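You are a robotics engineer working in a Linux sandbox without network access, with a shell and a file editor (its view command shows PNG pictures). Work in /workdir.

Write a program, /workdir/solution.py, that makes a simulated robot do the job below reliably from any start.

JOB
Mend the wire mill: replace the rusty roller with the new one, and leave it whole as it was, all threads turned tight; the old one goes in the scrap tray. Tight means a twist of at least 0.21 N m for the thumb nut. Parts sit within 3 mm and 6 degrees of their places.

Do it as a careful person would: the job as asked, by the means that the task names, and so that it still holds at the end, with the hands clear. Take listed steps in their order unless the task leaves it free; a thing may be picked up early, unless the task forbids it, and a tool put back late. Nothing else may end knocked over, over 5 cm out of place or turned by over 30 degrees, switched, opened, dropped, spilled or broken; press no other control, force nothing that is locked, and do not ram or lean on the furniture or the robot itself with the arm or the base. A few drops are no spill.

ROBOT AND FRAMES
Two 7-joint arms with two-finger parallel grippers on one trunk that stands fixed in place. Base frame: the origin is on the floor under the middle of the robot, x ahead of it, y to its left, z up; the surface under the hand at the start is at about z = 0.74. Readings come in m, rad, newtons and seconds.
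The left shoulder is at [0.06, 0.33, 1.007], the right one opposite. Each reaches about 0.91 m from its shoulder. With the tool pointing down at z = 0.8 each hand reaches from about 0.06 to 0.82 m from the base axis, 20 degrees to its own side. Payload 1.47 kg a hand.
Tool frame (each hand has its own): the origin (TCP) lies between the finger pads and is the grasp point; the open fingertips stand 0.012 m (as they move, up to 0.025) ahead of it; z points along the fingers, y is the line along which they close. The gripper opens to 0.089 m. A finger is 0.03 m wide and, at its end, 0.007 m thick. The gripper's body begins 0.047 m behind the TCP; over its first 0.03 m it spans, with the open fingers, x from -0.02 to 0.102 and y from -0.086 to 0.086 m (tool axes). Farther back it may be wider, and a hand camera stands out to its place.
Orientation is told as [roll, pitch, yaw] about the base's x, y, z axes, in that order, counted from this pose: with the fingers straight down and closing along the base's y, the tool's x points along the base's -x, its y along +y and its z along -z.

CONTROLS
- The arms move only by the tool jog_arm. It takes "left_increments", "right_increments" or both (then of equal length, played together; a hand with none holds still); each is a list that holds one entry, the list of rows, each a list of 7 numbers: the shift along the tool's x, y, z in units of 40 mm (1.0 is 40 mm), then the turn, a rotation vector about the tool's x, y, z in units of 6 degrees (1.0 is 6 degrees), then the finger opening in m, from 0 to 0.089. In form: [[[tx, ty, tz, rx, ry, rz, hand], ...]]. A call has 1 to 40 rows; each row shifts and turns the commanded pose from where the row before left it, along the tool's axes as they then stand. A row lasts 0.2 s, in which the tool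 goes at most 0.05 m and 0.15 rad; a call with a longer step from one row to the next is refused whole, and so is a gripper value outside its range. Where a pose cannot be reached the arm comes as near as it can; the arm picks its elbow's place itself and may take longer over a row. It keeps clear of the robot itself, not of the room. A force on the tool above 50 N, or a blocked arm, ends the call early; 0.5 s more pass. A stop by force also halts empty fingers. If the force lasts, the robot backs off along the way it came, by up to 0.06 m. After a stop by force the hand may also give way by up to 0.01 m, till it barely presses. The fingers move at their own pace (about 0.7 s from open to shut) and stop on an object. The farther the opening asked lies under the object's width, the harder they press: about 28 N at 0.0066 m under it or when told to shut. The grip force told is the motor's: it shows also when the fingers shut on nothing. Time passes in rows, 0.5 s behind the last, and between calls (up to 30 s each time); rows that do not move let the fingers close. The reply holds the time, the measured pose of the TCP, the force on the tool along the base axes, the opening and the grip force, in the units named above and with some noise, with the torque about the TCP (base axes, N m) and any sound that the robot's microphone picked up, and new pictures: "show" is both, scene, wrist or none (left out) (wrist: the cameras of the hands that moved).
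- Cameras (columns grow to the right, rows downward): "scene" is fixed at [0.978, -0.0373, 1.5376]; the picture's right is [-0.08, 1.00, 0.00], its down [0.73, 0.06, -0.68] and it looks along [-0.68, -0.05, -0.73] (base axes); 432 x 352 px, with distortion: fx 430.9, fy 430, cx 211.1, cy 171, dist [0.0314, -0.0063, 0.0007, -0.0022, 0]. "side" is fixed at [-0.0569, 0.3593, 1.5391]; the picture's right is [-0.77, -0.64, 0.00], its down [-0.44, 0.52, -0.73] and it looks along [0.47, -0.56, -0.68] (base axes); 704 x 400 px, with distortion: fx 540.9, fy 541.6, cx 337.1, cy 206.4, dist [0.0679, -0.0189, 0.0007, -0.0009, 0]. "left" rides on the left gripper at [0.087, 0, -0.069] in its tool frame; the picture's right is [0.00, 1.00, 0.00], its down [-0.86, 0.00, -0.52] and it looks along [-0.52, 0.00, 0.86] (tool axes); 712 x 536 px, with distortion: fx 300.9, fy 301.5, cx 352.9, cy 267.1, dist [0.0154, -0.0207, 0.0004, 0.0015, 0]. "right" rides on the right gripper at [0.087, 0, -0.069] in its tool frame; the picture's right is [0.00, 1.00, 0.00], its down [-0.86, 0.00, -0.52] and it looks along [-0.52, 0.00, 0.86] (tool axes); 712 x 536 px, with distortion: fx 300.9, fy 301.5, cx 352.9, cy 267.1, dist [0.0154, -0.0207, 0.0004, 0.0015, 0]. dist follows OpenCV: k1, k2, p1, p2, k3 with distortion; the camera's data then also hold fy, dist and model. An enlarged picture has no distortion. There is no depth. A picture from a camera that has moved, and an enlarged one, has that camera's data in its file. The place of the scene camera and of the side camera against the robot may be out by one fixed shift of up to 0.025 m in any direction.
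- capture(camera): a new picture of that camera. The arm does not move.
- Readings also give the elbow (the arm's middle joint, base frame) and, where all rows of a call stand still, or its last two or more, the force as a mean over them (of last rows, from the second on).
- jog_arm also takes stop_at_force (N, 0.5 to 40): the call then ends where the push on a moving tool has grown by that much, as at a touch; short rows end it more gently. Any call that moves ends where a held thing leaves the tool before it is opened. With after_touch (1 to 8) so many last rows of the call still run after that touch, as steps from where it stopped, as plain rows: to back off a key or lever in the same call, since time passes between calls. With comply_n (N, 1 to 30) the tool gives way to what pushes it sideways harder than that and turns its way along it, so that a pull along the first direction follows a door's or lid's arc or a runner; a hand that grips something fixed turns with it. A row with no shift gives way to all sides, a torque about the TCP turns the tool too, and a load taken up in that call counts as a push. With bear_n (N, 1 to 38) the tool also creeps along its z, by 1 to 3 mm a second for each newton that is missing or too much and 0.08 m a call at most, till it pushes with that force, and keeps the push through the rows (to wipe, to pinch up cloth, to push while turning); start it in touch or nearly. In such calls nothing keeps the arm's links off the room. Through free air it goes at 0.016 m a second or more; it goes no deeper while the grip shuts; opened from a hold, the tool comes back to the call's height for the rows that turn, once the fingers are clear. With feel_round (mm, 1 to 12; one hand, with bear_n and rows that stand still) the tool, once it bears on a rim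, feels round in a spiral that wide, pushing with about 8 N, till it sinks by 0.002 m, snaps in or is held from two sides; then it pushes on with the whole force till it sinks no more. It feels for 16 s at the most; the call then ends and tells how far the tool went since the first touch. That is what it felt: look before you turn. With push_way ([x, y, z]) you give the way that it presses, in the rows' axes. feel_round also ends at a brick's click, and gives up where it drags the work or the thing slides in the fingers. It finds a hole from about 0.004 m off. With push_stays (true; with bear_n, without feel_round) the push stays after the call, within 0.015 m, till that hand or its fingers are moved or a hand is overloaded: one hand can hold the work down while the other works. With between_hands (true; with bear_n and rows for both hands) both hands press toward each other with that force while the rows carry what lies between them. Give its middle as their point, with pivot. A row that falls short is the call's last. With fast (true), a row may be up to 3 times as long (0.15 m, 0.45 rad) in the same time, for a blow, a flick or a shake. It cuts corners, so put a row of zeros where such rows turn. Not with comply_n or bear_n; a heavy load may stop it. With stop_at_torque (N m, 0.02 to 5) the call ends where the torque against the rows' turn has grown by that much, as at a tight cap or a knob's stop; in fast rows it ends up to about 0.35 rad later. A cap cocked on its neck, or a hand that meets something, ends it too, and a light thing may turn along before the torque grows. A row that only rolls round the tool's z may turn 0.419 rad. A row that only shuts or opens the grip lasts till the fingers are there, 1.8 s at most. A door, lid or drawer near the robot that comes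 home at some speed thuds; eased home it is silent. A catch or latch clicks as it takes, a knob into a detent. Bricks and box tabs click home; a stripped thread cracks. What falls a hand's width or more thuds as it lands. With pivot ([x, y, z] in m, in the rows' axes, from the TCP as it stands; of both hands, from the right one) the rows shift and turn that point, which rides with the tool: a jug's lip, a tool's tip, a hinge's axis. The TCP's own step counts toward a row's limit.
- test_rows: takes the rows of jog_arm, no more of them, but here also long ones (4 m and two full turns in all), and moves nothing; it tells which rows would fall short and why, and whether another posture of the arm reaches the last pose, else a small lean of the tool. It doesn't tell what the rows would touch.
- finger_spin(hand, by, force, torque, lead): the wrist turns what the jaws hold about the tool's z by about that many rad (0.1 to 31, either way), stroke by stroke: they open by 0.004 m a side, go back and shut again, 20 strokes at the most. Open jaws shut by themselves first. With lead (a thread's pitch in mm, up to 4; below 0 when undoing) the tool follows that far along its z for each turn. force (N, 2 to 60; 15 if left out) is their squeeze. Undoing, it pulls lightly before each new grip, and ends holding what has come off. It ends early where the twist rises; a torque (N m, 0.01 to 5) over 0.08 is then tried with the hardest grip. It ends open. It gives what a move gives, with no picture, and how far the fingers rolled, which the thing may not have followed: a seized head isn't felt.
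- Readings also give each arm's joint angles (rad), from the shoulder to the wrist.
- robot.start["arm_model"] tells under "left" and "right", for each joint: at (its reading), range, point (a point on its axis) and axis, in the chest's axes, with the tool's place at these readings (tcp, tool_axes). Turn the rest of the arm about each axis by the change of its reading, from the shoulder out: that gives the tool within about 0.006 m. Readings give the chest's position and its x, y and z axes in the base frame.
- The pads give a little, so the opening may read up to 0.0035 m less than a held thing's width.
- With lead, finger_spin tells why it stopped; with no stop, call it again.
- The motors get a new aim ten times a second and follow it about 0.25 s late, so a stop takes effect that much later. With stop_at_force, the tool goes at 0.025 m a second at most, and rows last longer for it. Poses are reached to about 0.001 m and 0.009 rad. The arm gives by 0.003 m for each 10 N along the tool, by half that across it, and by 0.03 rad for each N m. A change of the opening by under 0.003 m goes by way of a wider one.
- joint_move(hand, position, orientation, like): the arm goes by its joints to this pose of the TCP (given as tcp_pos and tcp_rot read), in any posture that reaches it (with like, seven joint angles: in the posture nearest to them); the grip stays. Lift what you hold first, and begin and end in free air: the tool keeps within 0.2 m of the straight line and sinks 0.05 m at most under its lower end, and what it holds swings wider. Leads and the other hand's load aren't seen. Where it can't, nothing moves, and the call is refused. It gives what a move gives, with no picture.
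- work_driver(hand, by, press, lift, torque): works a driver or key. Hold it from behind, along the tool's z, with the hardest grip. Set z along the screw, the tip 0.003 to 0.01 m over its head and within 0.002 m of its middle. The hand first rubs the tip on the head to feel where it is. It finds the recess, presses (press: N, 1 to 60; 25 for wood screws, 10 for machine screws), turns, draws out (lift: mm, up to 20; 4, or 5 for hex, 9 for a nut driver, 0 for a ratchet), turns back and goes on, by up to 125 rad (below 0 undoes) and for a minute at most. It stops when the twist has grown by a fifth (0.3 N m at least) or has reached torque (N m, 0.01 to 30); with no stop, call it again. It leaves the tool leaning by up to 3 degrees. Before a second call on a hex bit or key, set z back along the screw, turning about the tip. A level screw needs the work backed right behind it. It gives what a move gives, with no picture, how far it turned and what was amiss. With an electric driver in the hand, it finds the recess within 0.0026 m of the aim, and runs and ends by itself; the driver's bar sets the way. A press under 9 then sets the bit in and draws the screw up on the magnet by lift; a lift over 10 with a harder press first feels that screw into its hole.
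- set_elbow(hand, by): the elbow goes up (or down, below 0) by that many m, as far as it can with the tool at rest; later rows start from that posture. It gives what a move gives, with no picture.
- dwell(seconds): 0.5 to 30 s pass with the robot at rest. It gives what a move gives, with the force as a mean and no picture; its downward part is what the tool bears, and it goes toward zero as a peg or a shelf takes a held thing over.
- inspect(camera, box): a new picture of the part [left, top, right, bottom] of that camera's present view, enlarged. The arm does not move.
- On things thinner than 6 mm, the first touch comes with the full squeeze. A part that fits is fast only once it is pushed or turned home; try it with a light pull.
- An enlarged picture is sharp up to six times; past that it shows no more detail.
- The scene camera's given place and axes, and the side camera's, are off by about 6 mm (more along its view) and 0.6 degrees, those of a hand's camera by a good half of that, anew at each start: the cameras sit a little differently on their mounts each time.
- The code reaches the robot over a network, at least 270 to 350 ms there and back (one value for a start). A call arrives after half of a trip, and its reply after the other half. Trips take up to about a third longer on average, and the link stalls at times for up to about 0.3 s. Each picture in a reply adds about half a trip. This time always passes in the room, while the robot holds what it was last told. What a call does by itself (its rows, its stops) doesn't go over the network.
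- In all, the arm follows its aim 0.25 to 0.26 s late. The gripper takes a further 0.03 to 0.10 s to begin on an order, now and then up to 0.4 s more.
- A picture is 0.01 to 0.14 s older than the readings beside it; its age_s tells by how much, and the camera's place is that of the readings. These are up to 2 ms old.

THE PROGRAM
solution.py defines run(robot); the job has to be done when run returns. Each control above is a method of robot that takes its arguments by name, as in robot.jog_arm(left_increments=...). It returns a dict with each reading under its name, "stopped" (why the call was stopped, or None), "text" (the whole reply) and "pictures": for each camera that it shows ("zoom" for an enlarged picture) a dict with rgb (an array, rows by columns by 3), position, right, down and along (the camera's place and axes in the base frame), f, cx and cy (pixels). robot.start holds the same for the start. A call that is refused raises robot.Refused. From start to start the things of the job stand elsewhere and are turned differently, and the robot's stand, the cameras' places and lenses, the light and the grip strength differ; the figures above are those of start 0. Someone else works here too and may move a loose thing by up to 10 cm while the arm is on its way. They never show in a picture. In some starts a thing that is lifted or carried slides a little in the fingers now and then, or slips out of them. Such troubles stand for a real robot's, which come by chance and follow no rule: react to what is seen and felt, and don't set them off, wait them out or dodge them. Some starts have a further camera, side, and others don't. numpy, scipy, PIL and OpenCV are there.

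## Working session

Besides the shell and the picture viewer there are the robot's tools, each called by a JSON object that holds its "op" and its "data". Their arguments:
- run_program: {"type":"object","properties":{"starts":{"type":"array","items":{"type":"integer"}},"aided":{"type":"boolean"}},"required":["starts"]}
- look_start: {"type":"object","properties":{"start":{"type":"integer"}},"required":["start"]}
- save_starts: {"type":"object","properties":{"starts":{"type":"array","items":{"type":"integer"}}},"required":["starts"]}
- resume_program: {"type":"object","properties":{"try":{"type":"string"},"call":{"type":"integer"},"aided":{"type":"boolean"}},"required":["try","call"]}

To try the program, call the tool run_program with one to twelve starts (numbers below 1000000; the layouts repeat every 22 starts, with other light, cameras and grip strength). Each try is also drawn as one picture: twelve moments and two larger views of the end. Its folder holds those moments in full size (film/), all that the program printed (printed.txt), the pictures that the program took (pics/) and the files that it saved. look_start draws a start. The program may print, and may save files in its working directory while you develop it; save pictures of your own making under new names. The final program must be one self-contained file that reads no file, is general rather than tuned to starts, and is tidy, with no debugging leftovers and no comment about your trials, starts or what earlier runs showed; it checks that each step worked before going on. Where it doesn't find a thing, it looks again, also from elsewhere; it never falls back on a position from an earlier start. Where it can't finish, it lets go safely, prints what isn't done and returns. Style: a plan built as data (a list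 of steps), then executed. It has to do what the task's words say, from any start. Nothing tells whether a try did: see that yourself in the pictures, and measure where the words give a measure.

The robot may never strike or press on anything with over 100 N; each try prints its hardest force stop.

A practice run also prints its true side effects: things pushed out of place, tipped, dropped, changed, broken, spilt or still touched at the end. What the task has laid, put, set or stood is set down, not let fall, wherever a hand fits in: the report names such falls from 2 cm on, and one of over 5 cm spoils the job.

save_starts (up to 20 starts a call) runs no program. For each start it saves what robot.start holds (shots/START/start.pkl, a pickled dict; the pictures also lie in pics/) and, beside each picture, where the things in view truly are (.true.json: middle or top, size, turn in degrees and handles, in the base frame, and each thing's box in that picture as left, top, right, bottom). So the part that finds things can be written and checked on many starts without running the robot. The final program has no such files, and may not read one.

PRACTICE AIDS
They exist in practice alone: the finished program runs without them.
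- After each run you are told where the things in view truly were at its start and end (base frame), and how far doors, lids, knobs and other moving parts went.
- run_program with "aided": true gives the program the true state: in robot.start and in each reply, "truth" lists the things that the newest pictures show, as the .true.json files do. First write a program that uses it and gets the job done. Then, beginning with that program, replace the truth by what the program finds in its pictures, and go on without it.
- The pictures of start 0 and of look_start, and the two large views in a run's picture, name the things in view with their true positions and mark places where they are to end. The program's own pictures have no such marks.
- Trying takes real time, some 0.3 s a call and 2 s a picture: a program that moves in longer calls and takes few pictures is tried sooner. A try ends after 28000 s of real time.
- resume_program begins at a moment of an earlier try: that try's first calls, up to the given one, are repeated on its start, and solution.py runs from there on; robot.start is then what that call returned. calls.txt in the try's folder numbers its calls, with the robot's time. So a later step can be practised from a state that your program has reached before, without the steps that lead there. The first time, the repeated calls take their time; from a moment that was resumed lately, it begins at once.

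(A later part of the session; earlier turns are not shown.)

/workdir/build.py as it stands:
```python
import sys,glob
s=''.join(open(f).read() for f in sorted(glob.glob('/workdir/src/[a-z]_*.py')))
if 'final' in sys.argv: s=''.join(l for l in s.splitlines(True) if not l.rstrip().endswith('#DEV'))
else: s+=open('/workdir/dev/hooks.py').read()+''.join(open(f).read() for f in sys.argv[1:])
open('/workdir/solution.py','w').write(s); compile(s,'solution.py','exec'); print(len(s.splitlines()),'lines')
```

```bash
cd /workdir; for s in 24 26 35 39 41; do echo "######## $s"; grep -A1 "stop_at_torque.*stopped" runs/016_start$s/log.txt | grep -v "^--" | cut -c1-330 | sed 's/ q \[.*ez [0-9.]*//; s/the commanded.*//' ; done; ls runs/016_start30/pics | tr '\n' ' ' | sed 's/[0-9a-z_]*.json//g'; cat runs/016_start30/printed.txt | tail -3
```

```text
######## 24
 649.6 #296     jog r 13 {'stop_at_torque': 0.15} [0.5203, -0.3987, 0.9044] [-0.1  0.  60.7] F [0.7, 1.0, -0.1] Tz -0.13 w 0.0296 24.0 stopped in row 13 (right hand): the torque grew by the amount asked; 
 649.6 #296 stroke crank-side nut turned 4.53 height 0.23 True
 759.8 #345     jog r 13 {'stop_at_torque': 0.15} [0.5206, -0.2414, 0.9047] [ -0.1   0.3 143.2] F [0.3, 1.5, 0.2] Tz -0.12 w 0.0318 27.9 stopped in row 10 (right hand): the torque grew by the amount asked; 
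 759.8 #345 stroke other nut turned 3.42 height 0.47 True
 782.7 #356     jog r 26 {'stop_at_torque': 0.33} [0.5199, -0.2409, 0.9032] [   0.1   -0.3 -135.5] F [-0.3, 0.5, 0.2] Tz -0.18 w 0.0296 23.8 stopped in row 15 (right hand): the torque grew by the amount asked; 
 782.7 #356 stroke other nut turned 1.33 height -0.26 True
 800.4 #368     jog r 26 {'stop_at_torque': 0.33} [0.5199, -0.3991, 0.9042] [ -0.1  -0.2 -98.1] F [-0.8, 0.5, 0.6] Tz 0.02 w 0.03 26.8 stopped in row 5 (right hand): the torque grew by the amount asked; 
 800.4 #368 stroke crank-side nut turned 0.35 height -0.07 True
######## 26
 629.5 #296     jog l 12 {'stop_at_torque': 0.15} [0.5208, 0.0009, 0.9051] [   0.    -0.1 -177.9] F [0.1, -0.1, 0.0] Tz -0.11 w 0.0294 25.8 stopped in row 7 (left hand): the torque grew by the amount asked; 
 629.5 #296 stroke crank-side nut turned 1.91 height 0.70 True
 751.8 #353     jog l 13 {'stop_at_torque': 0.15} [0.5197, 0.1585, 0.9049] [-0.1  0.1 67.1] F [1.6, -0.3, -0.5] Tz -0.15 w 0.0321 28.1 stopped in row 12 (left hand): the torque grew by the amount asked; 
 751.8 #353 stroke other nut turned 4.19 height 0.67 True
 775.0 #363     jog l 26 {'stop_at_torque': 0.33} [0.5214, 0.1597, 0.9035] [   0.3    0.3 -152.1] F [-1.0, 0.7, 1.1] Tz -0.28 w 0.0295 24.3 stopped in row 12 (left hand): the torque grew by the amount asked; 
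 775.0 #363 stroke other nut turned 1.06 height -0.21 True
 790.3 #374     jog l 26 {'stop_at_torque': 0.33} [0.5201, 0.0013, 0.9033] [   0.3   -0.1 -117.4] F [0.6, -0.1, -0.1] Tz -0.14 w 0.0315 27.9 stopped in row 3 (left hand): the torque grew by the amount asked; 
 790.3 #374 stroke crank-side nut turned 0.20 height -0.04 True
######## 35
 857.9 #478     jog r 12 {'stop_at_torque': 0.15} [0.6198, -0.0998, 0.9049] [  -0.2    0.1 -110.8] F [0.3, -0.2, 0.0] Tz -0.13 w 0.0298 25.4 stopped in row 5 (right hand): the torque grew by the amount asked; 
 857.9 #478 stroke crank-side nut turned 1.36 height 0.67 True
 972.4 #532     jog r 13 {'stop_at_torque': 0.15} [0.6204, 0.0599, 0.9038] [ 0.3  0.1 76. ] F [-0.9, 0.5, 0.4] Tz -0.06 w 0.0298 24.5 stopped in row 13 (right hand): the torque grew by the amount asked; 
 972.4 #532 stroke other nut turned 4.56 height 0.81 True
 998.9 #543     jog r 26 {'stop_at_torque': 0.33} [0.6202, 0.0589, 0.9028] [  -0.1    0.  -139.3] F [0.8, 0.1, 0.2] Tz -0.19 w 0.0298 25.2 stopped in row 20 (right hand): the torque grew by the amount asked; 
 998.9 #543 stroke other nut turned 1.72 height -0.34 True
1022.1 #559     jog r 26 {'stop_at_torque': 0.33} [0.6196, -0.0981, 0.9029] [ -0.1   0.1 -70.6] F [0.0, 0.7, 0.3] Tz -0.2 w 0.0296 25.2 stopped in row 6 (right hand): the torque grew by the amount asked; 
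1022.1 #559 stroke crank-side nut turned 0.37 height -0.07 True
######## 39
 788.0 #387     jog r 13 {'stop_at_torque': 0.15} [0.7208, -0.1267, 0.9031] [ -0.1  -0.2 -47.1] F [0.8, -0.1, 0.3] Tz -0.23 w 0.0297 24.9 stopped in row 3 (right hand): the torque grew by the amount asked; 
 788.0 #387 stroke crank-side nut turned 0.30 height 0.49 True
 909.1 #441     jog r 12 {'stop_at_torque': 0.15} [0.6087, -0.0142, 0.9036] [ -0.1   0.2 -63.8] F [-1.1, -1.3, -0.3] Tz -0.17 w 0.0295 24.6 stopped in row 4 (right hand): the torque grew by the amount asked; 
 909.1 #441 stroke other nut turned 0.63 height 0.78 True
 929.3 #452     jog r 26 {'stop_at_torque': 0.33} [0.609, -0.0143, 0.9032] [   0.2   -0.1 -129.2] F [1.6, -0.3, -0.2] Tz -0.31 w 0.0297 24.7 stopped in row 17 (right hand): the torque grew by the amount asked; 
 929.3 #452 stroke other nut turned 1.47 height -0.29 True
 947.7 #465     jog r 26 {'stop_at_torque': 0.33} [0.72, -0.1255, 0.9032] [ -0.1  -0.2 -60.2] F [-0.8, 0.0, -0.6] Tz 0.06 w 0.0294 25.6 stopped in row 3 (right hand): the torque grew by the amount asked; 
 947.7 #465 stroke crank-side nut turned 0.12 height -0.02 True
######## 41
 606.8 #269     jog r 13 {'stop_at_torque': 0.15} [0.4699, -0.1491, 0.9033] [ -0.1   0.1 103.5] F [1.0, 0.3, 0.1] Tz -0.08 w 0.0319 27.9 stopped in row 13 (right hand): the torque grew by the amount asked; 
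 606.8 #269 stroke crank-side nut turned 4.36 height 0.25 True
 719.7 #319     jog r 13 {'stop_at_torque': 0.15} [0.4701, 0.0082, 0.9053] [ -0.1   0.  113.2] F [2.8, 0.7, -0.1] Tz -0.09 w 0.0296 25.6 stopped in row 13 (right hand): the torque grew by the amount asked; 
 719.7 #319 stroke other nut turned 4.30 height 0.80 True
 743.9 #329     jog r 26 {'stop_at_torque': 0.33} [0.4701, 0.0087, 0.9029] [   0.     0.  -114.3] F [-0.2, 0.6, -0.5] Tz -0.14 w 0.0308 27.5 stopped in row 16 (right hand): the torque grew by the amount asked; 
 743.9 #329 stroke other nut turned 1.41 height -0.28 True
 760.6 #340     jog r 26 {'stop_at_torque': 0.33} [0.4699, -0.1491, 0.9045] [ -0.2   0.  -58.1] F [0.9, 1.7, -0.3] Tz -0.13 w 0.0296 25.7 stopped in row 4 (right hand): the torque grew by the amount asked; 
 760.6 #340 stroke crank-side nut turned 0.21 height -0.04 True
 000_left.png  000_right.png  000_scene.png  000_side.png  004_left.png  007_left.png  009_left.png  012_left.png  120_left.png  127_left.png  131_left.png  143_left.png  151_left.png  154_left.png  170_left.png  180_left.png  188_left.png  191_left.png  206_left.png  217_left.png  233_left.png  236_left.png  240_right.png  242_right.png  246_left.png  248_left.png  252_right.png  254_right.png  257_left.png  260_left.png  263_right.png  265_right.png  269_left.png  271_left.png  274_right.png  277_right.png  280_left.png Could not clear the hand: the left arm fell short of its aim.
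Not done: put back the grooved roller; put back the bridge; screw on the crank-side nut; screw on the other nut; tighten the other nut; tighten the crank-side nut.
sim time 644.1 calls 245 cpu 107
```

```bash
cd /workdir && wc -l src/*.py dev/*.py build.py && cat src/a_shapes.py
```

```text
  292 src/a_shapes.py
  243 src/b_vision.py
  167 src/c_arm.py
  250 src/d_bench.py
  457 src/e_job.py
   12 dev/col.py
   26 dev/common.py
   71 dev/fake.py
   68 dev/geo0.py
   37 dev/hooks.py
   11 dev/leaf.py
   51 dev/meas.py
   18 dev/plan.py
   11 dev/t1.py
   21 dev/t2.py
   13 dev/t3.py
    8 dev/t4.py
   16 dev/tr.py
    5 build.py
 1777 total
"""Mend the wire mill: swap the rusty roller for the new one and screw the mill together again.

The hand cameras find the things by fitting their known shapes to the pictures. PLAN, at the
end of the file, lists the steps of the job; each is checked, and tried again if it failed.
"""
import math
from collections import namedtuple
from functools import cached_property, lru_cache
from itertools import product

import cv2
import numpy as np
from numpy.linalg import inv, norm
from scipy.spatial.transform import Rotation

MM = 0.001
DEG = np.pi / 180
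TURN = 2 * np.pi
TABLE_HEIGHT = 0.74


class Trouble(Exception):
    """A step did not work out."""


# ------------------------------------------------------------------ poses (4 x 4 matrices)

def pose(place=(0, 0, 0), yaw=0.0):
    return twist([*place, 0, 0, yaw])


def twist(step):
    """The pose with this shift and this rotation vector."""
    result = np.eye(4)
    result[:3, :3] = Rotation.from_rotvec(step[3:]).as_matrix()
    result[:3, 3] = step[:3]
    return result


def untwist(frame):
    return np.r_[frame[:3, 3], Rotation.from_matrix(frame[:3, :3]).as_rotvec()]


def apply(frame, points):
    return np.asarray(points) @ frame[:3, :3].T + frame[:3, 3]


def raised(frame, height):
    return pose((0, 0, height)) @ frame


def heading(frame):
    return np.arctan2(frame[1, 0], frame[0, 0])


def lean(frame):
    """The angle between the frame's z and the vertical."""
    return np.arccos(np.clip(frame[2, 2], -1, 1))


def apart(a, b):
    """The level distance between two poses."""
    return norm(a[:2, 3] - b[:2, 3])


def wrap(angle):
    return (angle + np.pi) % TURN - np.pi


def grid(*axes):
    return np.array(list(product(*[np.atleast_1d(axis) for axis in axes])), float)


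def ring(radius, z, count=12):
    angle = np.arange(count) * TURN / count
    return np.c_[radius * np.cos(angle), radius * np.sin(angle), np.full(count, z)]


# ------------------------------------------------------------------ shapes (sizes in mm)

class Solid:
    """A box, or a cylinder along one of the axes. A hollow one only shows its rims."""

    def __init__(self, x, y, z, axis=None, bevel=1.0, hollow=False):
        low, high = np.sort([x, y, z], axis=1).T * MM
        self.centre, self.half = (low + high) / 2, (high - low) / 2
        self.axis, self.bevel, self.hollow = axis, bevel * MM, hollow

    def shifted(self, offset):
        spans = (self.centre + offset + np.outer([-1, 1], self.half)).T / MM
        return Solid(*spans, self.axis, self.bevel / MM, self.hollow)

    def distance(self, points):
        """From each point to the enclosing box; below zero inside it."""
        over = np.abs(points - self.centre) - self.half
        return norm(np.maximum(over, 0), axis=-1) + np.minimum(over.max(axis=-1), 0)

    @cached_property
    def skin(self):
        """Points all over the surface."""
        spacing = max(8 * MM, self.half.max() / 12)
        unit = grid(*[np.linspace(-1, 1, int(2 * h / spacing) + 2) for h in self.half])
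        unit = unit[np.abs(unit).max(axis=1) == 1]
        if self.axis is not None:
            across = np.arange(3) != self.axis
            unit[:, across] /= np.maximum(norm(unit[:, across], axis=1), 1)[:, None]
        return self.centre + unit * self.half

    def hides(self, points, eye):
        """Whether the line of sight from each point to the eye passes through the solid."""
        half = (self.half - (0.6 if self.axis is None else 0.3) * MM)[:, None]
        start, way = (points - self.centre).T.copy(), (eye - points + 1e-9).T.copy()
        a, b = (-half - start) / way, (half - start) / way
        enter, leave = np.minimum(a, b).max(axis=0), np.maximum(a, b).min(axis=0)
        if self.axis is not None:
            across = np.arange(3) != self.axis
            start, way = start[across], way[across]
            square, mixed = (way * way).sum(axis=0), (start * way).sum(axis=0)
            root = mixed ** 2 - square * ((start * start).sum(axis=0) - half[across][0] ** 2)
            root = np.sqrt(np.maximum(root, 0))
            enter = np.maximum(enter, (-mixed - root) / square)
            leave = np.minimum(leave, (-mixed + root) / square)
        return (leave > np.maximum(enter, 0)) & (enter < 1)

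    def edges(self, eye):
        """Points on the edges that face the eye, and the directions of these edges."""
        found = []
        for a in range(3) if self.axis is None else [self.axis]:
            order = [a, (a + 1) % 3, (a + 2) % 3]
            half, sight = self.half[order], (eye - self.centre)[order]
            steps = np.linspace(-0.85, 0.85, min(int(half[0] / (2 * MM)) + 2, 24)) * half[0]
            rows = [np.c_[steps, np.tile([*corner, 1, 0, 0], (len(steps), 1))]
                    for corner in self.corners(half[1:], sight[1:])]
            if self.axis is not None:
                y, z, zero = ring(1, 0, int(half[1] / MM) + 14).T
                for end in (-half[0], half[0]):
                    shown = (sight[0] / end > 1) | (y * sight[1] + z * sight[2] > half[1])
                    rows.append(np.c_[zero + end, y * half[1], z * half[1], zero, -z, y][shown])
            found += [row.reshape(-1, 2, 3)[:, :, np.argsort(order)] for row in rows]
        found = np.concatenate(found) if found else np.zeros((0, 2, 3))
        return found[:, 0] + self.centre, found[:, 1]

    def corners(self, half, sight):
        """Where the edges along one axis cross the section across it, as seen from a point."""
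        if self.axis is not None:
            if norm(sight) <= half[0] or self.hollow:
                return []
            middle, wide = np.arctan2(sight[1], sight[0]), np.arccos(half[0] / norm(sight))
            return [half * (np.cos(a), np.sin(a)) for a in (middle - wide, middle + wide)]
        found = []
        for out in np.array([(-1, -1), (-1, 1), (1, -1), (1, 1)]):
            core = out * (half - self.bevel)
            view = sight - core
            faces = np.count_nonzero(out * view > 0)
            if faces == 1:
                grazing = view[::-1] * (-1, 1)
                out = grazing * (grazing @ out)
            if faces:
                found.append(core + self.bevel * out / np.hypot(*out))
        return found


def box(half_x, half_y, z, bevel=1.0):
    return Solid((-half_x, half_x), (-half_y, half_y), z, bevel=bevel)


def post(x, y, z, radius, hollow=False):
    return Solid((x - radius, x + radius), (y - radius, y + radius), z, axis=2, hollow=hollow)


def shaft(x, z, radius):
    return Solid(x, (-radius, radius), (z - radius, z + radius), axis=0)


def mirrored(make):
    return [solid for side in (-1, 1) for solid in make(side)]


# A shape has solids; patches that tell it by colour (colour, weight, points; a weight below zero
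# asks for any other colour); the height of its origin when it lies on the table; and, where
# glare can bleach its colours, lines that tell it by its edges (direction, weight, points).
class Shape:
    def __init__(self, solids, patches, rest=0.0, lines=()):
        self.solids, self.patches, self.rest, self.lines = solids, patches, rest, lines


STUD_X, STUD_TOP, THREAD_PITCH = 79, 146, 1.25 * MM

# The mill's origin is on the table between its studs, and its x points to the crank.
MILL = Shape(
    [box(99.3, 50, (0, 14), 2), box(37, 20.5, (0, 46), 2), shaft((104, 151), 28, 8.6)]
    + mirrored(lambda s: [
        Solid((s * 36.7, s * 53), (-28, 28), (0, 60)),
        Solid((s * 36.7, s * 53), (-28, -12.2), (0, 114), bevel=1.5),
        Solid((s * 36.7, s * 53), (12.2, 28), (0, 114), bevel=1.5),
        post(s * STUD_X, 0, (0, 124), 8.9), post(s * STUD_X, 0, (124, STUD_TOP - 0.5), 3.4),
        post(s * 82, -36, (0, 15), 7), post(s * 82, 36, (0, 15), 7)]),
    [("blue", 1, grid((-93, -65, -30, 0, 30, 65, 93), (-43, 43), 14)),
     ("blue", 1, grid((-54, -36, -18, 0, 18, 36, 54), (-10, 10), 136)),
     ("blue", -1, np.r_[grid((-90, -45, 0, 45, 90), (-64, 64), 0),
                        grid((-113, 113), (-40, 40), 0)]),
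     ("blue", -1, grid((-87, -71, 71, 87), (-7, 7), 153)),
     ("dark", 0.6, grid((118, 130, 142), (-3, 3), 34)),
     ("dark", -0.6, grid((-118, -130, -142), (-3, 3), 34))])

TRAY = Shape(
    [box(84, 46, (0, 4))] + mirrored(lambda s: [
        Solid((-80, 80), (s * 44.5, s * 47.5), (0, 24), bevel=0.5),
        Solid((s * 82, s * 85), (-42, 42), (0, 24), bevel=0.5)]),
    [("red", 1, grid(np.linspace(-75, 75, 6), (-38, 0, 38), 20)),
     ("red", -1, np.r_[grid((-60, 0, 60), (-60, 60), 20), grid((-97, 97), (-25, 25), 20)])])

# The leaflet's face leans back; as an obstacle it counts as a flight of steps.
LEAFLET_LEAN = 27 * DEG


def on_leaflet(across, up):
    x, slant = grid(across, up).T
    return np.c_[x, slant * np.sin(LEAFLET_LEAN) - 94.5, slant * np.cos(LEAFLET_LEAN)]


LEAFLET = Shape(
    [Solid((-220, 220), (z * np.tan(LEAFLET_LEAN) - 102, 100), (z, z + 23))
     for z in np.arange(12) * 23],
    [("blue", 1, np.r_[on_leaflet((-172, -150), (180, 195)), on_leaflet((-55, -25), (45, 80)),
                       on_leaflet((68, 110, 155), (48, 87))]),
     ("grey", 1, np.r_[on_leaflet(np.linspace(-198, 198, 7), (12, 135, 288)),
                       on_leaflet((-200, 45, 200), (40, 70, 100))]),
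     ("blue", -1, np.r_[on_leaflet((-200, -108, 45, 185), (50, 90)),
                        on_leaflet((-160, -30, 110), (15, 135))]),
     ("grey", -0.5, grid(np.linspace(-190, 190, 7), -108, 0))])

BRIDGE = Shape(
    [box(94.7, 16, (-6, 6), 0.5)] + mirrored(lambda s: [
        Solid((s * 38, s * 52), (-9, 9), (-10, -6)), post(s * STUD_X, 0, (5, 6), 5, hollow=True)]),
    [("blue", 1, grid((-89, -60, -30, 0, 30, 60, 89), (-10, 10), 6)),
     ("blue", -1, np.r_[grid((-80, -40, 0, 40, 80), (-28, 28), 0), grid((-106, 106), (-8, 8), 0)])],
    10 * MM)

# The nut's origin is the middle of its head.
NUT = Shape(
    [post(0, 0, (-5.8, 5.8), 15.5), post(0, 0, (-11, -5.8), 8.9),
     post(0, 0, (5, 5.8), 4.3, hollow=True)],
    [("brass", 1, ring(10.5, 5.8)), ("brass", -1, ring(26, 5.8))],
    11 * MM,
    [(90 + 30 * k, 0.25, point[None]) for k, point in enumerate(ring(15.5, 5.8))])


def roller(barrel):
    """A roller has its origin in the middle of its barrel, and its x points to its gear."""
    return Shape(
        [shaft((-35.4, 35.4), 0, 14.9), shaft((-55.4, -53), 0, 5.9), shaft((55.7, 64), 0, 15)]
        + mirrored(lambda s: [Solid((s * 36.8, s * 53), (-11, 11), (-15.3, 15.3), bevel=1.5)]),
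        [(barrel, 1, grid((-26, -13, 0, 13, 26), (-4, 4), 15)),
         ("brass", 0.6, grid((-48, -42, 42, 48), (-6, 0, 6), 15)),
         ("brass", -0.6, np.r_[grid((-45, 45), (-33, 33), 8), grid((-74, 76), (-6, 6), 8)]),
         ("dark", 0.4, grid((59, 62), (-8, 0, 8), 15)),
         ("dark", -0.4, grid((-59, -62), (-8, 0, 8), 15))],
        15.2 * MM,
        [(90, 2, grid((-53, -37, 37, 53), (-6, 0, 6), 15)),
         (0, 1, grid((-48, -42, 42, 48), (-11, 11), 15)),
         (0, 1, grid((-26, -13, 0, 13, 26), (-15.5, 15.5), 0)),
         (90, 0.5, grid(64, (-9, 0, 9), 8)),
         (90, -1, grid((-20, -10, 0, 10, 20), (-6, 6), 15))])


@lru_cache(maxsize=None)
def gripper(opening):
    """The hand's solids in its tool frame, with the fingers this many mm apart."""
    gap = opening / 2
    tip = 55 * np.sqrt(1 - ((opening - 18) / 110) ** 2) - 30
    return mirrored(lambda s: [
        Solid((-16, 16), (s * gap, s * (gap + 8)), (tip - 15, tip)),
        Solid((-16, 16), (s * gap, s * (gap + 14)), (tip - 35, tip - 15)),
        Solid((-16, 16), (s * gap, s * (gap + 28)), (tip - 50, tip - 35)),
        Solid((-16, 16), (s * gap, s * (gap + 42)), (-100, tip - 50))]) + [
        box(38, 50, (-230, -47)), Solid((-65, 0), (-35, 35), (-150, -90))]


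CAMERA_BODY = Solid((20, 115), (-18, 18), (-130, -58))


class Thing:
    """Something on the table: its shape, where it is, and for a part its seat in the mill."""

    def __init__(self, name, shape, seat=None):
        self.name, self.shape = name, shape
        self.seat = None if seat is None else pose(np.array(seat) * MM)
        self.pose = None
        self.mounted = False
        self.height = 0.0               # of a nut on its stud, over its seat
        self.skin = np.concatenate([solid.skin for solid in shape.solids])
```

```bash
cd /workdir && cat src/b_vision.py src/c_arm.py
```

```text
# ------------------------------------------------------------------ pictures

Sighting = namedtuple("Sighting", "score pose")
Outline = namedtuple("Outline", "pixels normals by_pose by_mount share")
UNSEEN = Sighting(0.0, None)


def ramp(values, low, high):
    return np.clip((values - low) / (high - low), 0, 1)


def sample(image, pixels):
    """Interpolates an image at a two-dimensional array of pixel positions."""
    return cv2.remap(image, pixels.astype(np.float32), None, cv2.INTER_LINEAR,
                     borderMode=cv2.BORDER_REPLICATE)


def edge_strength(slopes, normals):
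    """By how much a picture changes more across lines with these normals than along them."""
    xx, xy, yy = np.moveaxis(slopes, -1, 0)
    nx, ny = np.moveaxis(normals, -1, 0)
    across = np.maximum(xx * nx * nx + 2 * xy * nx * ny + yy * ny * ny, 0)
    return np.maximum(np.sqrt(across) - np.sqrt(np.maximum(xx + yy - across, 0)), 0)


def normals_of(tangents):
    x, y = np.moveaxis(tangents, -1, 0)
    length = np.hypot(x, y) + 1e-9
    return np.stack([-y / length, x / length], axis=-1)


def colour_maps(rgb):
    """How well each pixel fits each named colour, judged against the wood around it."""
    r, g, b = np.log(cv2.GaussianBlur(rgb.astype(np.float32), (0, 0), 0.8) + 8).transpose(2, 0, 1)
    warmth, redness, light = r - b, r - 2 * g + b, (r + g + b) / 3
    wood = (warmth > -0.05) & (warmth < 1) & (redness < 0.12) & (light > np.median(light) - 0.5)

    def over_wood(values):
        usual = np.median(values[wood]) if wood.any() else np.median(values)
        coarse = np.where(wood, values - usual, 0)[::4, ::4]
        coarse = cv2.medianBlur(np.clip(128 + 100 * coarse, 0, 255).astype(np.uint8), 35)
        local = (cv2.resize(coarse, values.shape[::-1]).astype(np.float32) - 128) / 100
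        return values - usual - local

    warmer, redder, lighter = over_wood(warmth), over_wood(redness), over_wood(light)
    blue, red = ramp(-warmth, 0.15, 0.35), ramp(redder, 0.15, 0.35)
    dark = ramp(-lighter, 0.5, 1.1) * ramp(-warmer, -0.1, 0.1) * ramp(warmth, -0.7, -0.4)
    brass = ramp(warmer, 0.08, 0.3) * ramp(-redder, -0.1, 0.05)
    gleam = ramp(r, np.log(240), np.log(258)) * ramp(lighter, 0.03, 0.15)
    grey = np.maximum(ramp(-warmer, 0.03, 0.15), ramp(-warmth, -0.2, -0.1))
    return {"blue": blue, "red": red, "dark": dark, "brass": np.maximum(brass, gleam),
            "rust": ramp(warmer, 0.1, 0.3) * ramp(redder, 0.0, 0.12),
            "grey": grey * (1 - blue) * (1 - dark)}


class View:
    """A picture of a hand camera. Its mount corrects the camera pose that the robot reports."""

    def __init__(self, picture, mount, hand):
        self.rgb, self.mount, self.hand = picture["rgb"], mount, hand
        axes = np.c_[picture["right"], picture["down"], picture["along"]]
        self.reported = twist([*picture["position"], *Rotation.from_matrix(axes).as_rotvec()])
        self.focal = np.array([picture["f"], picture.get("fy", picture["f"])])
        self.middle = np.array([picture["cx"], picture["cy"]])
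        self.distortion = picture.get("dist", np.zeros(5))

    @property
    def camera(self):
        return self.reported @ twist(self.mount)

    @cached_property
    def colours(self):
        return colour_maps(self.rgb)

    @cached_property
    def slopes(self):
        """The structure tensor (xx, xy, yy) of the picture's colours."""
        image = cv2.GaussianBlur(np.sqrt(self.rgb.astype(np.float32) / 255), (0, 0), 0.7)
        dy, dx = np.gradient(image, axis=(0, 1))
        return np.dstack([(dx * dx).sum(axis=2), (dx * dy).sum(axis=2), (dy * dy).sum(axis=2)])

    def pixels(self, local):
        """Projects points given in the camera's frame."""
        x, y = local[:, :2].T / np.maximum(local[:, 2], 0.001)
        k1, k2, p1, p2, k3 = self.distortion
        r2 = np.minimum(x * x + y * y, 2.5)
        gain = 1 + r2 * (k1 + r2 * (k2 + r2 * k3))
        return self.middle + self.focal * np.c_[x * gain + 2 * p1 * x * y + p2 * (r2 + 2 * x * x),
                                                y * gain + 2 * p2 * x * y + p1 * (r2 + 2 * y * y)]

    def project(self, points, blockers):
        """The pixels of points in the base frame, and which of the points are in plain view.

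        Blockers are (pose, solids) pairs that may stand in the way, as the own hand does.
        """
        camera = self.camera
        pixels = self.pixels(apply(inv(camera), points))
        size = np.array(self.rgb.shape[1::-1])
        shown = np.flatnonzero(((pixels > 3) & (pixels < size - 4)).all(axis=1))
        for frame, solids in [self.hand, *blockers]:
            local, eye = apply(inv(frame), points[shown]), apply(inv(frame), camera[:3, 3])
            hidden = np.zeros(len(shown), bool)
            for solid in solids:
                if not solid.hollow:
                    hidden |= solid.hides(local, eye)
            shown = shown[~hidden]
        return pixels, np.isin(np.arange(len(points)), shown)

    def outline(self, solids, frame, blockers):
        """The visible edges, and how each moves across itself with the pose and the mount."""
        to_camera = inv(self.camera) @ frame
        eye = inv(to_camera)[:3, 3]
        points, ways = map(np.concatenate, zip(*[solid.edges(eye) for solid in solids]))
        clear = apply(frame, points)[:, 2] > TABLE_HEIGHT + 2.5 * MM
        clear &= ~np.any([s.hides(points, eye) for s in solids if not s.hollow], axis=0)
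        points, ways = points[clear], ways[clear]
        pixels, shown = self.project(apply(frame, points), blockers)
        points, ways, pixels = points[shown], ways[shown], pixels[shown]
        local = apply(to_camera, points)
        rates = np.dstack([self.pixels(local + step) - pixels for step in np.eye(3) * 1e-6]) * 1e6
        normals = normals_of(np.einsum("nij,nj->ni", rates, ways @ to_camera[:3, :3].T))
        rate = np.einsum("ni,nij->nj", normals, rates)
        own_rate = rate @ to_camera[:3, :3]
        return Outline(pixels, normals, np.c_[own_rate, np.cross(points, own_rate)],
                       -np.c_[rate, np.cross(local, rate)], shown.sum() / max(len(shown), 1))

    def contrast(self, outline, offsets):
        """The strength of edges that run along the outline, at these offsets across it."""
        pixels = outline.pixels[:, None] + offsets[:, None] * outline.normals[:, None]
        return edge_strength(sample(self.slopes, pixels), outline.normals[:, None])

    def nearest_edges(self, outline, reach):
        """The offset of the clearest edge near each outline point, and the weight it deserves."""
        offsets = np.arange(-reach - 0.5, reach + 0.6, 0.5)
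        strength = self.contrast(outline, offsets)
        left, middle, right = strength[:, :-2], strength[:, 1:-1], strength[:, 2:]
        peaks = middle * (middle >= np.maximum(left, right))
        best = (peaks * np.exp(-(offsets[1:-1] / reach) ** 2)).argmax(axis=1)
        at = np.arange(len(best)), best
        bend = np.minimum(left[at] - 2 * middle[at] + right[at], -1e-6)
        found = offsets[best + 1] + np.clip(0.25 * (left[at] - right[at]) / bend, -0.5, 0.5)
        return found, ramp(peaks[at], 0.008, 0.03) / (1 + (2 * found / reach) ** 2)

    def vote(self, outline, spread):
        """Of many pose changes within the spread, the one that lays the outline on most edges."""
        trials = np.random.default_rng(0).uniform(-1, 1, (1500, 6)) * spread
        shifts = outline.by_pose[::len(outline.pixels) // 400 + 1] @ trials.T
        reach = int(min(np.abs(shifts).max(), 90)) + 1
        strength = self.contrast(outline, np.arange(-reach, reach + 1.0))
        strength = strength[::len(outline.pixels) // 400 + 1]
        strength = cv2.GaussianBlur(strength / (strength + 0.04), (0, 1), 0.5 + shifts.std() / 5,
                                    sigmaY=0.1)
        index = np.clip(np.rint(shifts).astype(int) + reach, 0, 2 * reach)
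        return trials[np.take_along_axis(strength, index, axis=1).sum(axis=0).argmax()]

    def fit(self, solids, frame, spread, blockers):
        """Moves a pose, by about the spread in each of its own axes, onto the picture's edges."""
        moved = np.zeros(6)
        for scale, reach in ((1, 0), (0.45, 0), (0.2, 0), (0, 3), (0, 2), (0, 2)):
            outline = self.outline(solids, frame, blockers)
            if len(outline.pixels) < 15:
                return UNSEEN
            if scale:
                step = self.vote(outline, spread * scale)
            else:
                found, weight = self.nearest_edges(outline, reach)
                step = solve(outline.by_pose, found, weight, moved, spread / 2)
            frame, moved = frame @ twist(step), moved + step
        return Sighting(weight.mean() * ramp(outline.share, 0.2, 0.6), frame)

    def likeness(self, shape, frame, blockers):
        """How well the colours at a pose agree with a shape's patches: 1 at best."""
        total = best = 0.0
        for colour, weight, points in shape.patches:
            pixels, shown = self.project(apply(frame, points * MM), blockers)
            values = sample(self.colours[colour], pixels[None])[0]
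            total += weight * (values * shown).mean()
            best += max(weight, 0) * max(shown.mean(), 0.5)
        return total / best

    def sweep(self, shape, centre, radius, blockers, count):
        """The poses on the table, near a place, where a shape's patches and lines fit best."""
        height = TABLE_HEIGHT + shape.rest
        size = max(np.abs(points[:, :2]).max() for _, _, points in shape.patches) * MM
        cell = max(2.5 * MM, size / 30, radius / 130)
        pad = int(1.5 * size / cell)
        width = 2 * int(radius / cell) + 1
        knots = (width + 2 * pad) // 4 + 1
        corner = centre - (width // 2 + pad) * cell
        plane = corner + (grid(range(knots), range(knots)) * 4 + 1.5) * cell
        blur = max(1.0, 0.5 * cell * self.focal[0] / (self.camera[2, 3] - height))
        slopes = cv2.GaussianBlur(self.slopes, (0, 0), blur)

        @lru_cache(maxsize=None)
        def seen_at(level):
            points = np.c_[plane, np.full(len(plane), height + level * MM)]
            pixels, shown = self.project(points, blockers)
            coarse = np.c_[pixels, shown].reshape(knots, knots, 3).astype(np.float32)
            fine = cv2.resize(coarse, None, fx=4, fy=4)
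            return fine[..., :2], fine[..., 2], np.gradient(fine[..., :2], axis=(0, 1))

        @lru_cache(maxsize=None)
        def layer(cue, level):
            pixels, shown, (along_x, along_y) = seen_at(level)
            if cue in self.colours:
                values = sample(self.colours[cue], pixels)
            else:
                normals = normals_of(math.cos(cue * DEG) * along_x + math.sin(cue * DEG) * along_y)
                values = ramp(edge_strength(sample(slopes, pixels), normals), 0.003, 0.03)
            return cv2.GaussianBlur((values * shown).astype(np.float32), (0, 0), 0.6)

        yaws = np.arange(0, 360, 5)
        scores = np.zeros((len(yaws), width, width), np.float32)
        for score, yaw in zip(scores, yaws):
            lines = [(15 * round((way + yaw) / 15) % 180, *rest) for way, *rest in shape.lines]
            for cue, weight, points in shape.patches + lines:
                cells = np.rint(apply(pose(yaw=yaw * DEG), points)[:, :2] * MM / cell).astype(int)
                for (i, j), z in zip(cells + pad, points[:, 2]):
                    values = layer(cue, round(z))[i:i + width, j:j + width]
                    cv2.scaleAdd(values, weight / len(points), score, score)
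        poses = []
        for _ in range(count):
            k, i, j = np.unravel_index(scores.argmax(), scores.shape)
            place = corner + np.array([i + pad, j + pad]) * cell
            poses.append(pose((*place, height), yaws[k] * DEG))
            alike = np.abs(wrap((yaws - yaws[k]) * DEG)) < (25 * DEG if shape is not NUT else TURN)
            scores[alike, max(i - 5, 0):i + 6, max(j - 5, 0):j + 6] = -9
        return poses


def solve(rates, found, weight, moved, leeway):
    """The least-squares step onto the found edges; leeway limits how far it strays in all."""
    stiffness = 2 / np.maximum(leeway, 1e-7)
    weight = np.sqrt(weight)
    return np.linalg.lstsq(np.r_[rates * weight[:, None], np.diag(stiffness)],
                           np.r_[found * weight, -moved * stiffness], rcond=None)[0]


def spread(x=0.0, y=0.0, z=0.0, roll=0.0, pitch=0.0, yaw=0.0):
    """How far a pose may be off along (mm) and about (degrees) its own axes."""
    return np.r_[np.array([x, y, z]) * MM, np.array([roll, pitch, yaw]) * DEG]


# ------------------------------------------------------------------ arms

DOWN = np.diag([-1.0, 1.0, -1.0, 1.0])
ARM_LENGTH = 0.6488                     # from the shoulder to the wrist
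HAND_LENGTH, WRIST_OFFSET = 0.247, 0.076
ROLL_RANGE = 2.6                        # of the last joint, either way
WIDE, OPEN, AJAR, SHUT = 0.085, 0.048, 0.041, 0.02


def between(start, end, step):
    """Poses from one to another, at most a step and a row's turn apart."""
    change = untwist(inv(start) @ end)
    count = math.ceil(max(norm(change[:3]) / step, norm(change[3:]) / 0.14, 1))
    return [start @ twist(change * k / count) for k in range(1, count + 1)]


class Arm:
    """One arm with its camera. Its wind is the hand's yaw, counted from the way the arm points."""

    def __init__(self, robot, side):
        self.robot, self.side = robot, side
        start, model = robot.start, robot.start["arm_model"][side]
        self.shoulder = start["chest position"] + np.array(model["point"][0]) @ start["chest axes"]
        self.roll_sign = np.sign(np.dot(model["axis"][6], model["tool_axes"][2]))
        self.read(start)
        self.opening = min(self.width, 0.089)
        self.mount = np.zeros(6)
        self.load = self.hold = None    # the thing in the hand, and its pose in the tool frame
        self.first_view = View(start["pictures"][side], self.mount, self.body())
        self.camera_to_tool = inv(self.first_view.reported) @ self.tool

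    def read(self, reply):
        self.tool = np.eye(4)
        self.tool[:3, :3] = Rotation.from_euler("xyz", reply[self.side + "_tcp_rot"]).as_matrix()
        self.tool[:3, 3] = reply[self.side + "_tcp_pos"]
        self.tool = self.tool @ DOWN
        self.width = reply[self.side + "_gripper_width"]
        self.last_joint = reply[self.side + "_joint angles"][6] * self.roll_sign

    def body(self):
        return self.tool, gripper(round(self.width / MM))

    def look(self):
        picture = self.robot.capture(camera=self.side)["pictures"][self.side]
        view = View(picture, self.mount, None)
        self.tool = view.reported @ self.camera_to_tool
        view.hand = self.body()
        return view

    def holds_something(self):
        return self.opening <= SHUT < self.width - 3 * MM

    # -- reach

    def polar(self, tool):
        """Radius, bearing, height, wind and the three numbers of the tilt of a tool pose."""
        x, y = tool[:2, 3] - self.shoulder[:2]
        bearing, yaw = np.arctan2(y, x), heading(tool @ DOWN)
        tilt = untwist(pose(yaw=-yaw) @ tool @ DOWN)[3:]
        return np.r_[np.hypot(x, y), bearing, tool[2, 3], (yaw - bearing) % TURN, tilt]

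    def unpolar(self, radius, bearing, height, wind, *tilt):
        place = self.shoulder[:2] + radius * np.array([np.cos(bearing), np.sin(bearing)])
        return pose((*place, height), bearing + wind) @ twist([0, 0, 0, *(tilt or (0, 0, 0))]) @ DOWN

    def ceiling(self, radius):
        """The highest that the upright hand gets at this distance from the shoulder."""
        rise = np.sqrt(max((ARM_LENGTH - 0.5 * MM) ** 2 - (radius - WRIST_OFFSET) ** 2, 0))
        return self.shoulder[2] + rise - HAND_LENGTH

    def strain(self, tool):
        """How awkward a pose is for this arm; over 1 it is out of reach."""
        radius, bearing, height, wind = self.polar(tool)[:4]
        if radius > ARM_LENGTH + WRIST_OFFSET or height > self.ceiling(radius) - 12 * MM:
            return np.inf
        inward = -bearing * np.sign(self.shoulder[1])
        return max(abs(wind - np.pi) / (135 * DEG), 0.22 / radius, inward / (80 * DEG))

    def above(self, tool, height):
        """A pose raised by a height, or by as much as the arm can."""
        room = self.ceiling(self.polar(tool)[0]) - tool[2, 3]
        return raised(tool, np.clip(room, 0, height))

    def lookout(self, place, height, wind):
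        """The upright pose at this height that is nearest to a place."""
        radius, bearing = self.polar(pose((*place, 0)))[:2]
        rise = height + HAND_LENGTH - self.shoulder[2]
        farthest = np.sqrt(ARM_LENGTH ** 2 - rise ** 2) + WRIST_OFFSET - 0.02
        return self.unpolar(np.clip(radius, 0.28, farthest), bearing, height, wind)

    def rest(self):
        return self.unpolar(0.3, 25 * DEG * np.sign(self.shoulder[1]), 1.1, np.pi)

    def path(self, goal, cruise):
        """Poses that lead to a goal, no lower on the way than a cruising height."""
        start, end = self.polar(self.tool), self.polar(goal)
        start[3] += TURN * round((np.pi - self.last_joint - start[3]) / TURN)
        change = end - start
        length = np.hypot(change[0], change[1] * max(start[0], end[0]))
        count = math.ceil(max(length / 0.035, abs(change[1] + change[3]) / 0.13, 1))
        corners = [self.tool]
        for point in np.linspace(start, end, count + 1):
            point[2] = max(point[2], min(cruise, self.ceiling(point[0])))
            if np.abs(self.unpolar(*point) - corners[-1]).max() > 1e-6:
                corners.append(self.unpolar(*point))
        return [p for a, b in zip(corners, corners[1:] + [goal]) for p in between(a, b, 0.04)]

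    # -- moves

    def jog(self, steps, opening=None, **stop):
        """Sets the fingers, then makes the steps. Tells whether the stop asked for ended them."""
        if opening is not None and opening != self.opening:
            self.opening, steps = opening, [np.zeros(6), *steps]
        if not len(steps):
            return False
        units = np.repeat([0.04, 6 * DEG], 3)
        rows = [[*map(float, step / units), float(self.opening)] for step in steps]
        reply = self.robot.jog_arm(**{self.side + "_increments": [rows]}, **stop)
        self.read(reply)
        note_reply(self, reply, rows, stop)  #DEV
        if self.load and not self.holds_something():
            raise Trouble(f"the {self.load.name} slipped out of the {self.side} hand")
        if reply["stopped"] and not (stop and "asked" in reply["stopped"]):
            raise Trouble(f"the {self.side} arm was stopped: {reply['stopped']}")
        return bool(reply["stopped"])

    def grip(self, opening):
        self.jog([], opening)

    def follow(self, poses, step=0.045, **stop):
        """Goes through the poses. Tells whether the stop asked for ended the move."""
        while poses:
            poses = between(self.tool, poses[0], step) + poses[1:]
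            chain, poses = [self.tool] + poses[:40], poses[40:]
            if self.jog([untwist(inv(a) @ b) for a, b in zip(chain, chain[1:])], **stop):
                return True
            if self.miss(chain[-1]) > 15 * MM:
                raise Trouble(f"the {self.side} arm fell short of its aim")
        return False

    def miss(self, goal):
        """How far the hand is from a pose, with a degree counting as about a millimetre."""
        error = untwist(inv(goal) @ self.tool)
        return max(norm(error[:3]), 0.06 * norm(error[3:]))

    def settle(self, goal, within=0.4 * MM):
        """Goes to a pose in free air, and corrects what the joints' play leaves over."""
        for _ in range(4):
            if self.miss(goal) > within:
                self.follow([goal], 0.02)
        note("settle", untwist(inv(goal) @ self.tool) / np.repeat([MM, DEG], 3))  #DEV

    def feel(self, goal, force, step=5 * MM):
        """Moves slowly to a pose. Tells whether it met something that pushed back so hard."""
        return self.follow([goal], step, stop_at_force=force)

    def roll_room(self, way):
        """How far the hand can still roll clockwise (way 1) or anticlockwise (-1)."""
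        return ROLL_RANGE - way * self.last_joint

    def roll(self, angle, opening, advance=0.0, rate=0.41, **stop):
        """Rolls the hand clockwise. Returns the angle made and whether the stop ended it."""
        before, count = self.last_joint, math.ceil(abs(angle) / rate + 1e-9)
        stopped = self.jog([np.array([0, 0, advance, 0, 0, angle]) / count] * count, opening, **stop)
        return self.last_joint - before, stopped
```

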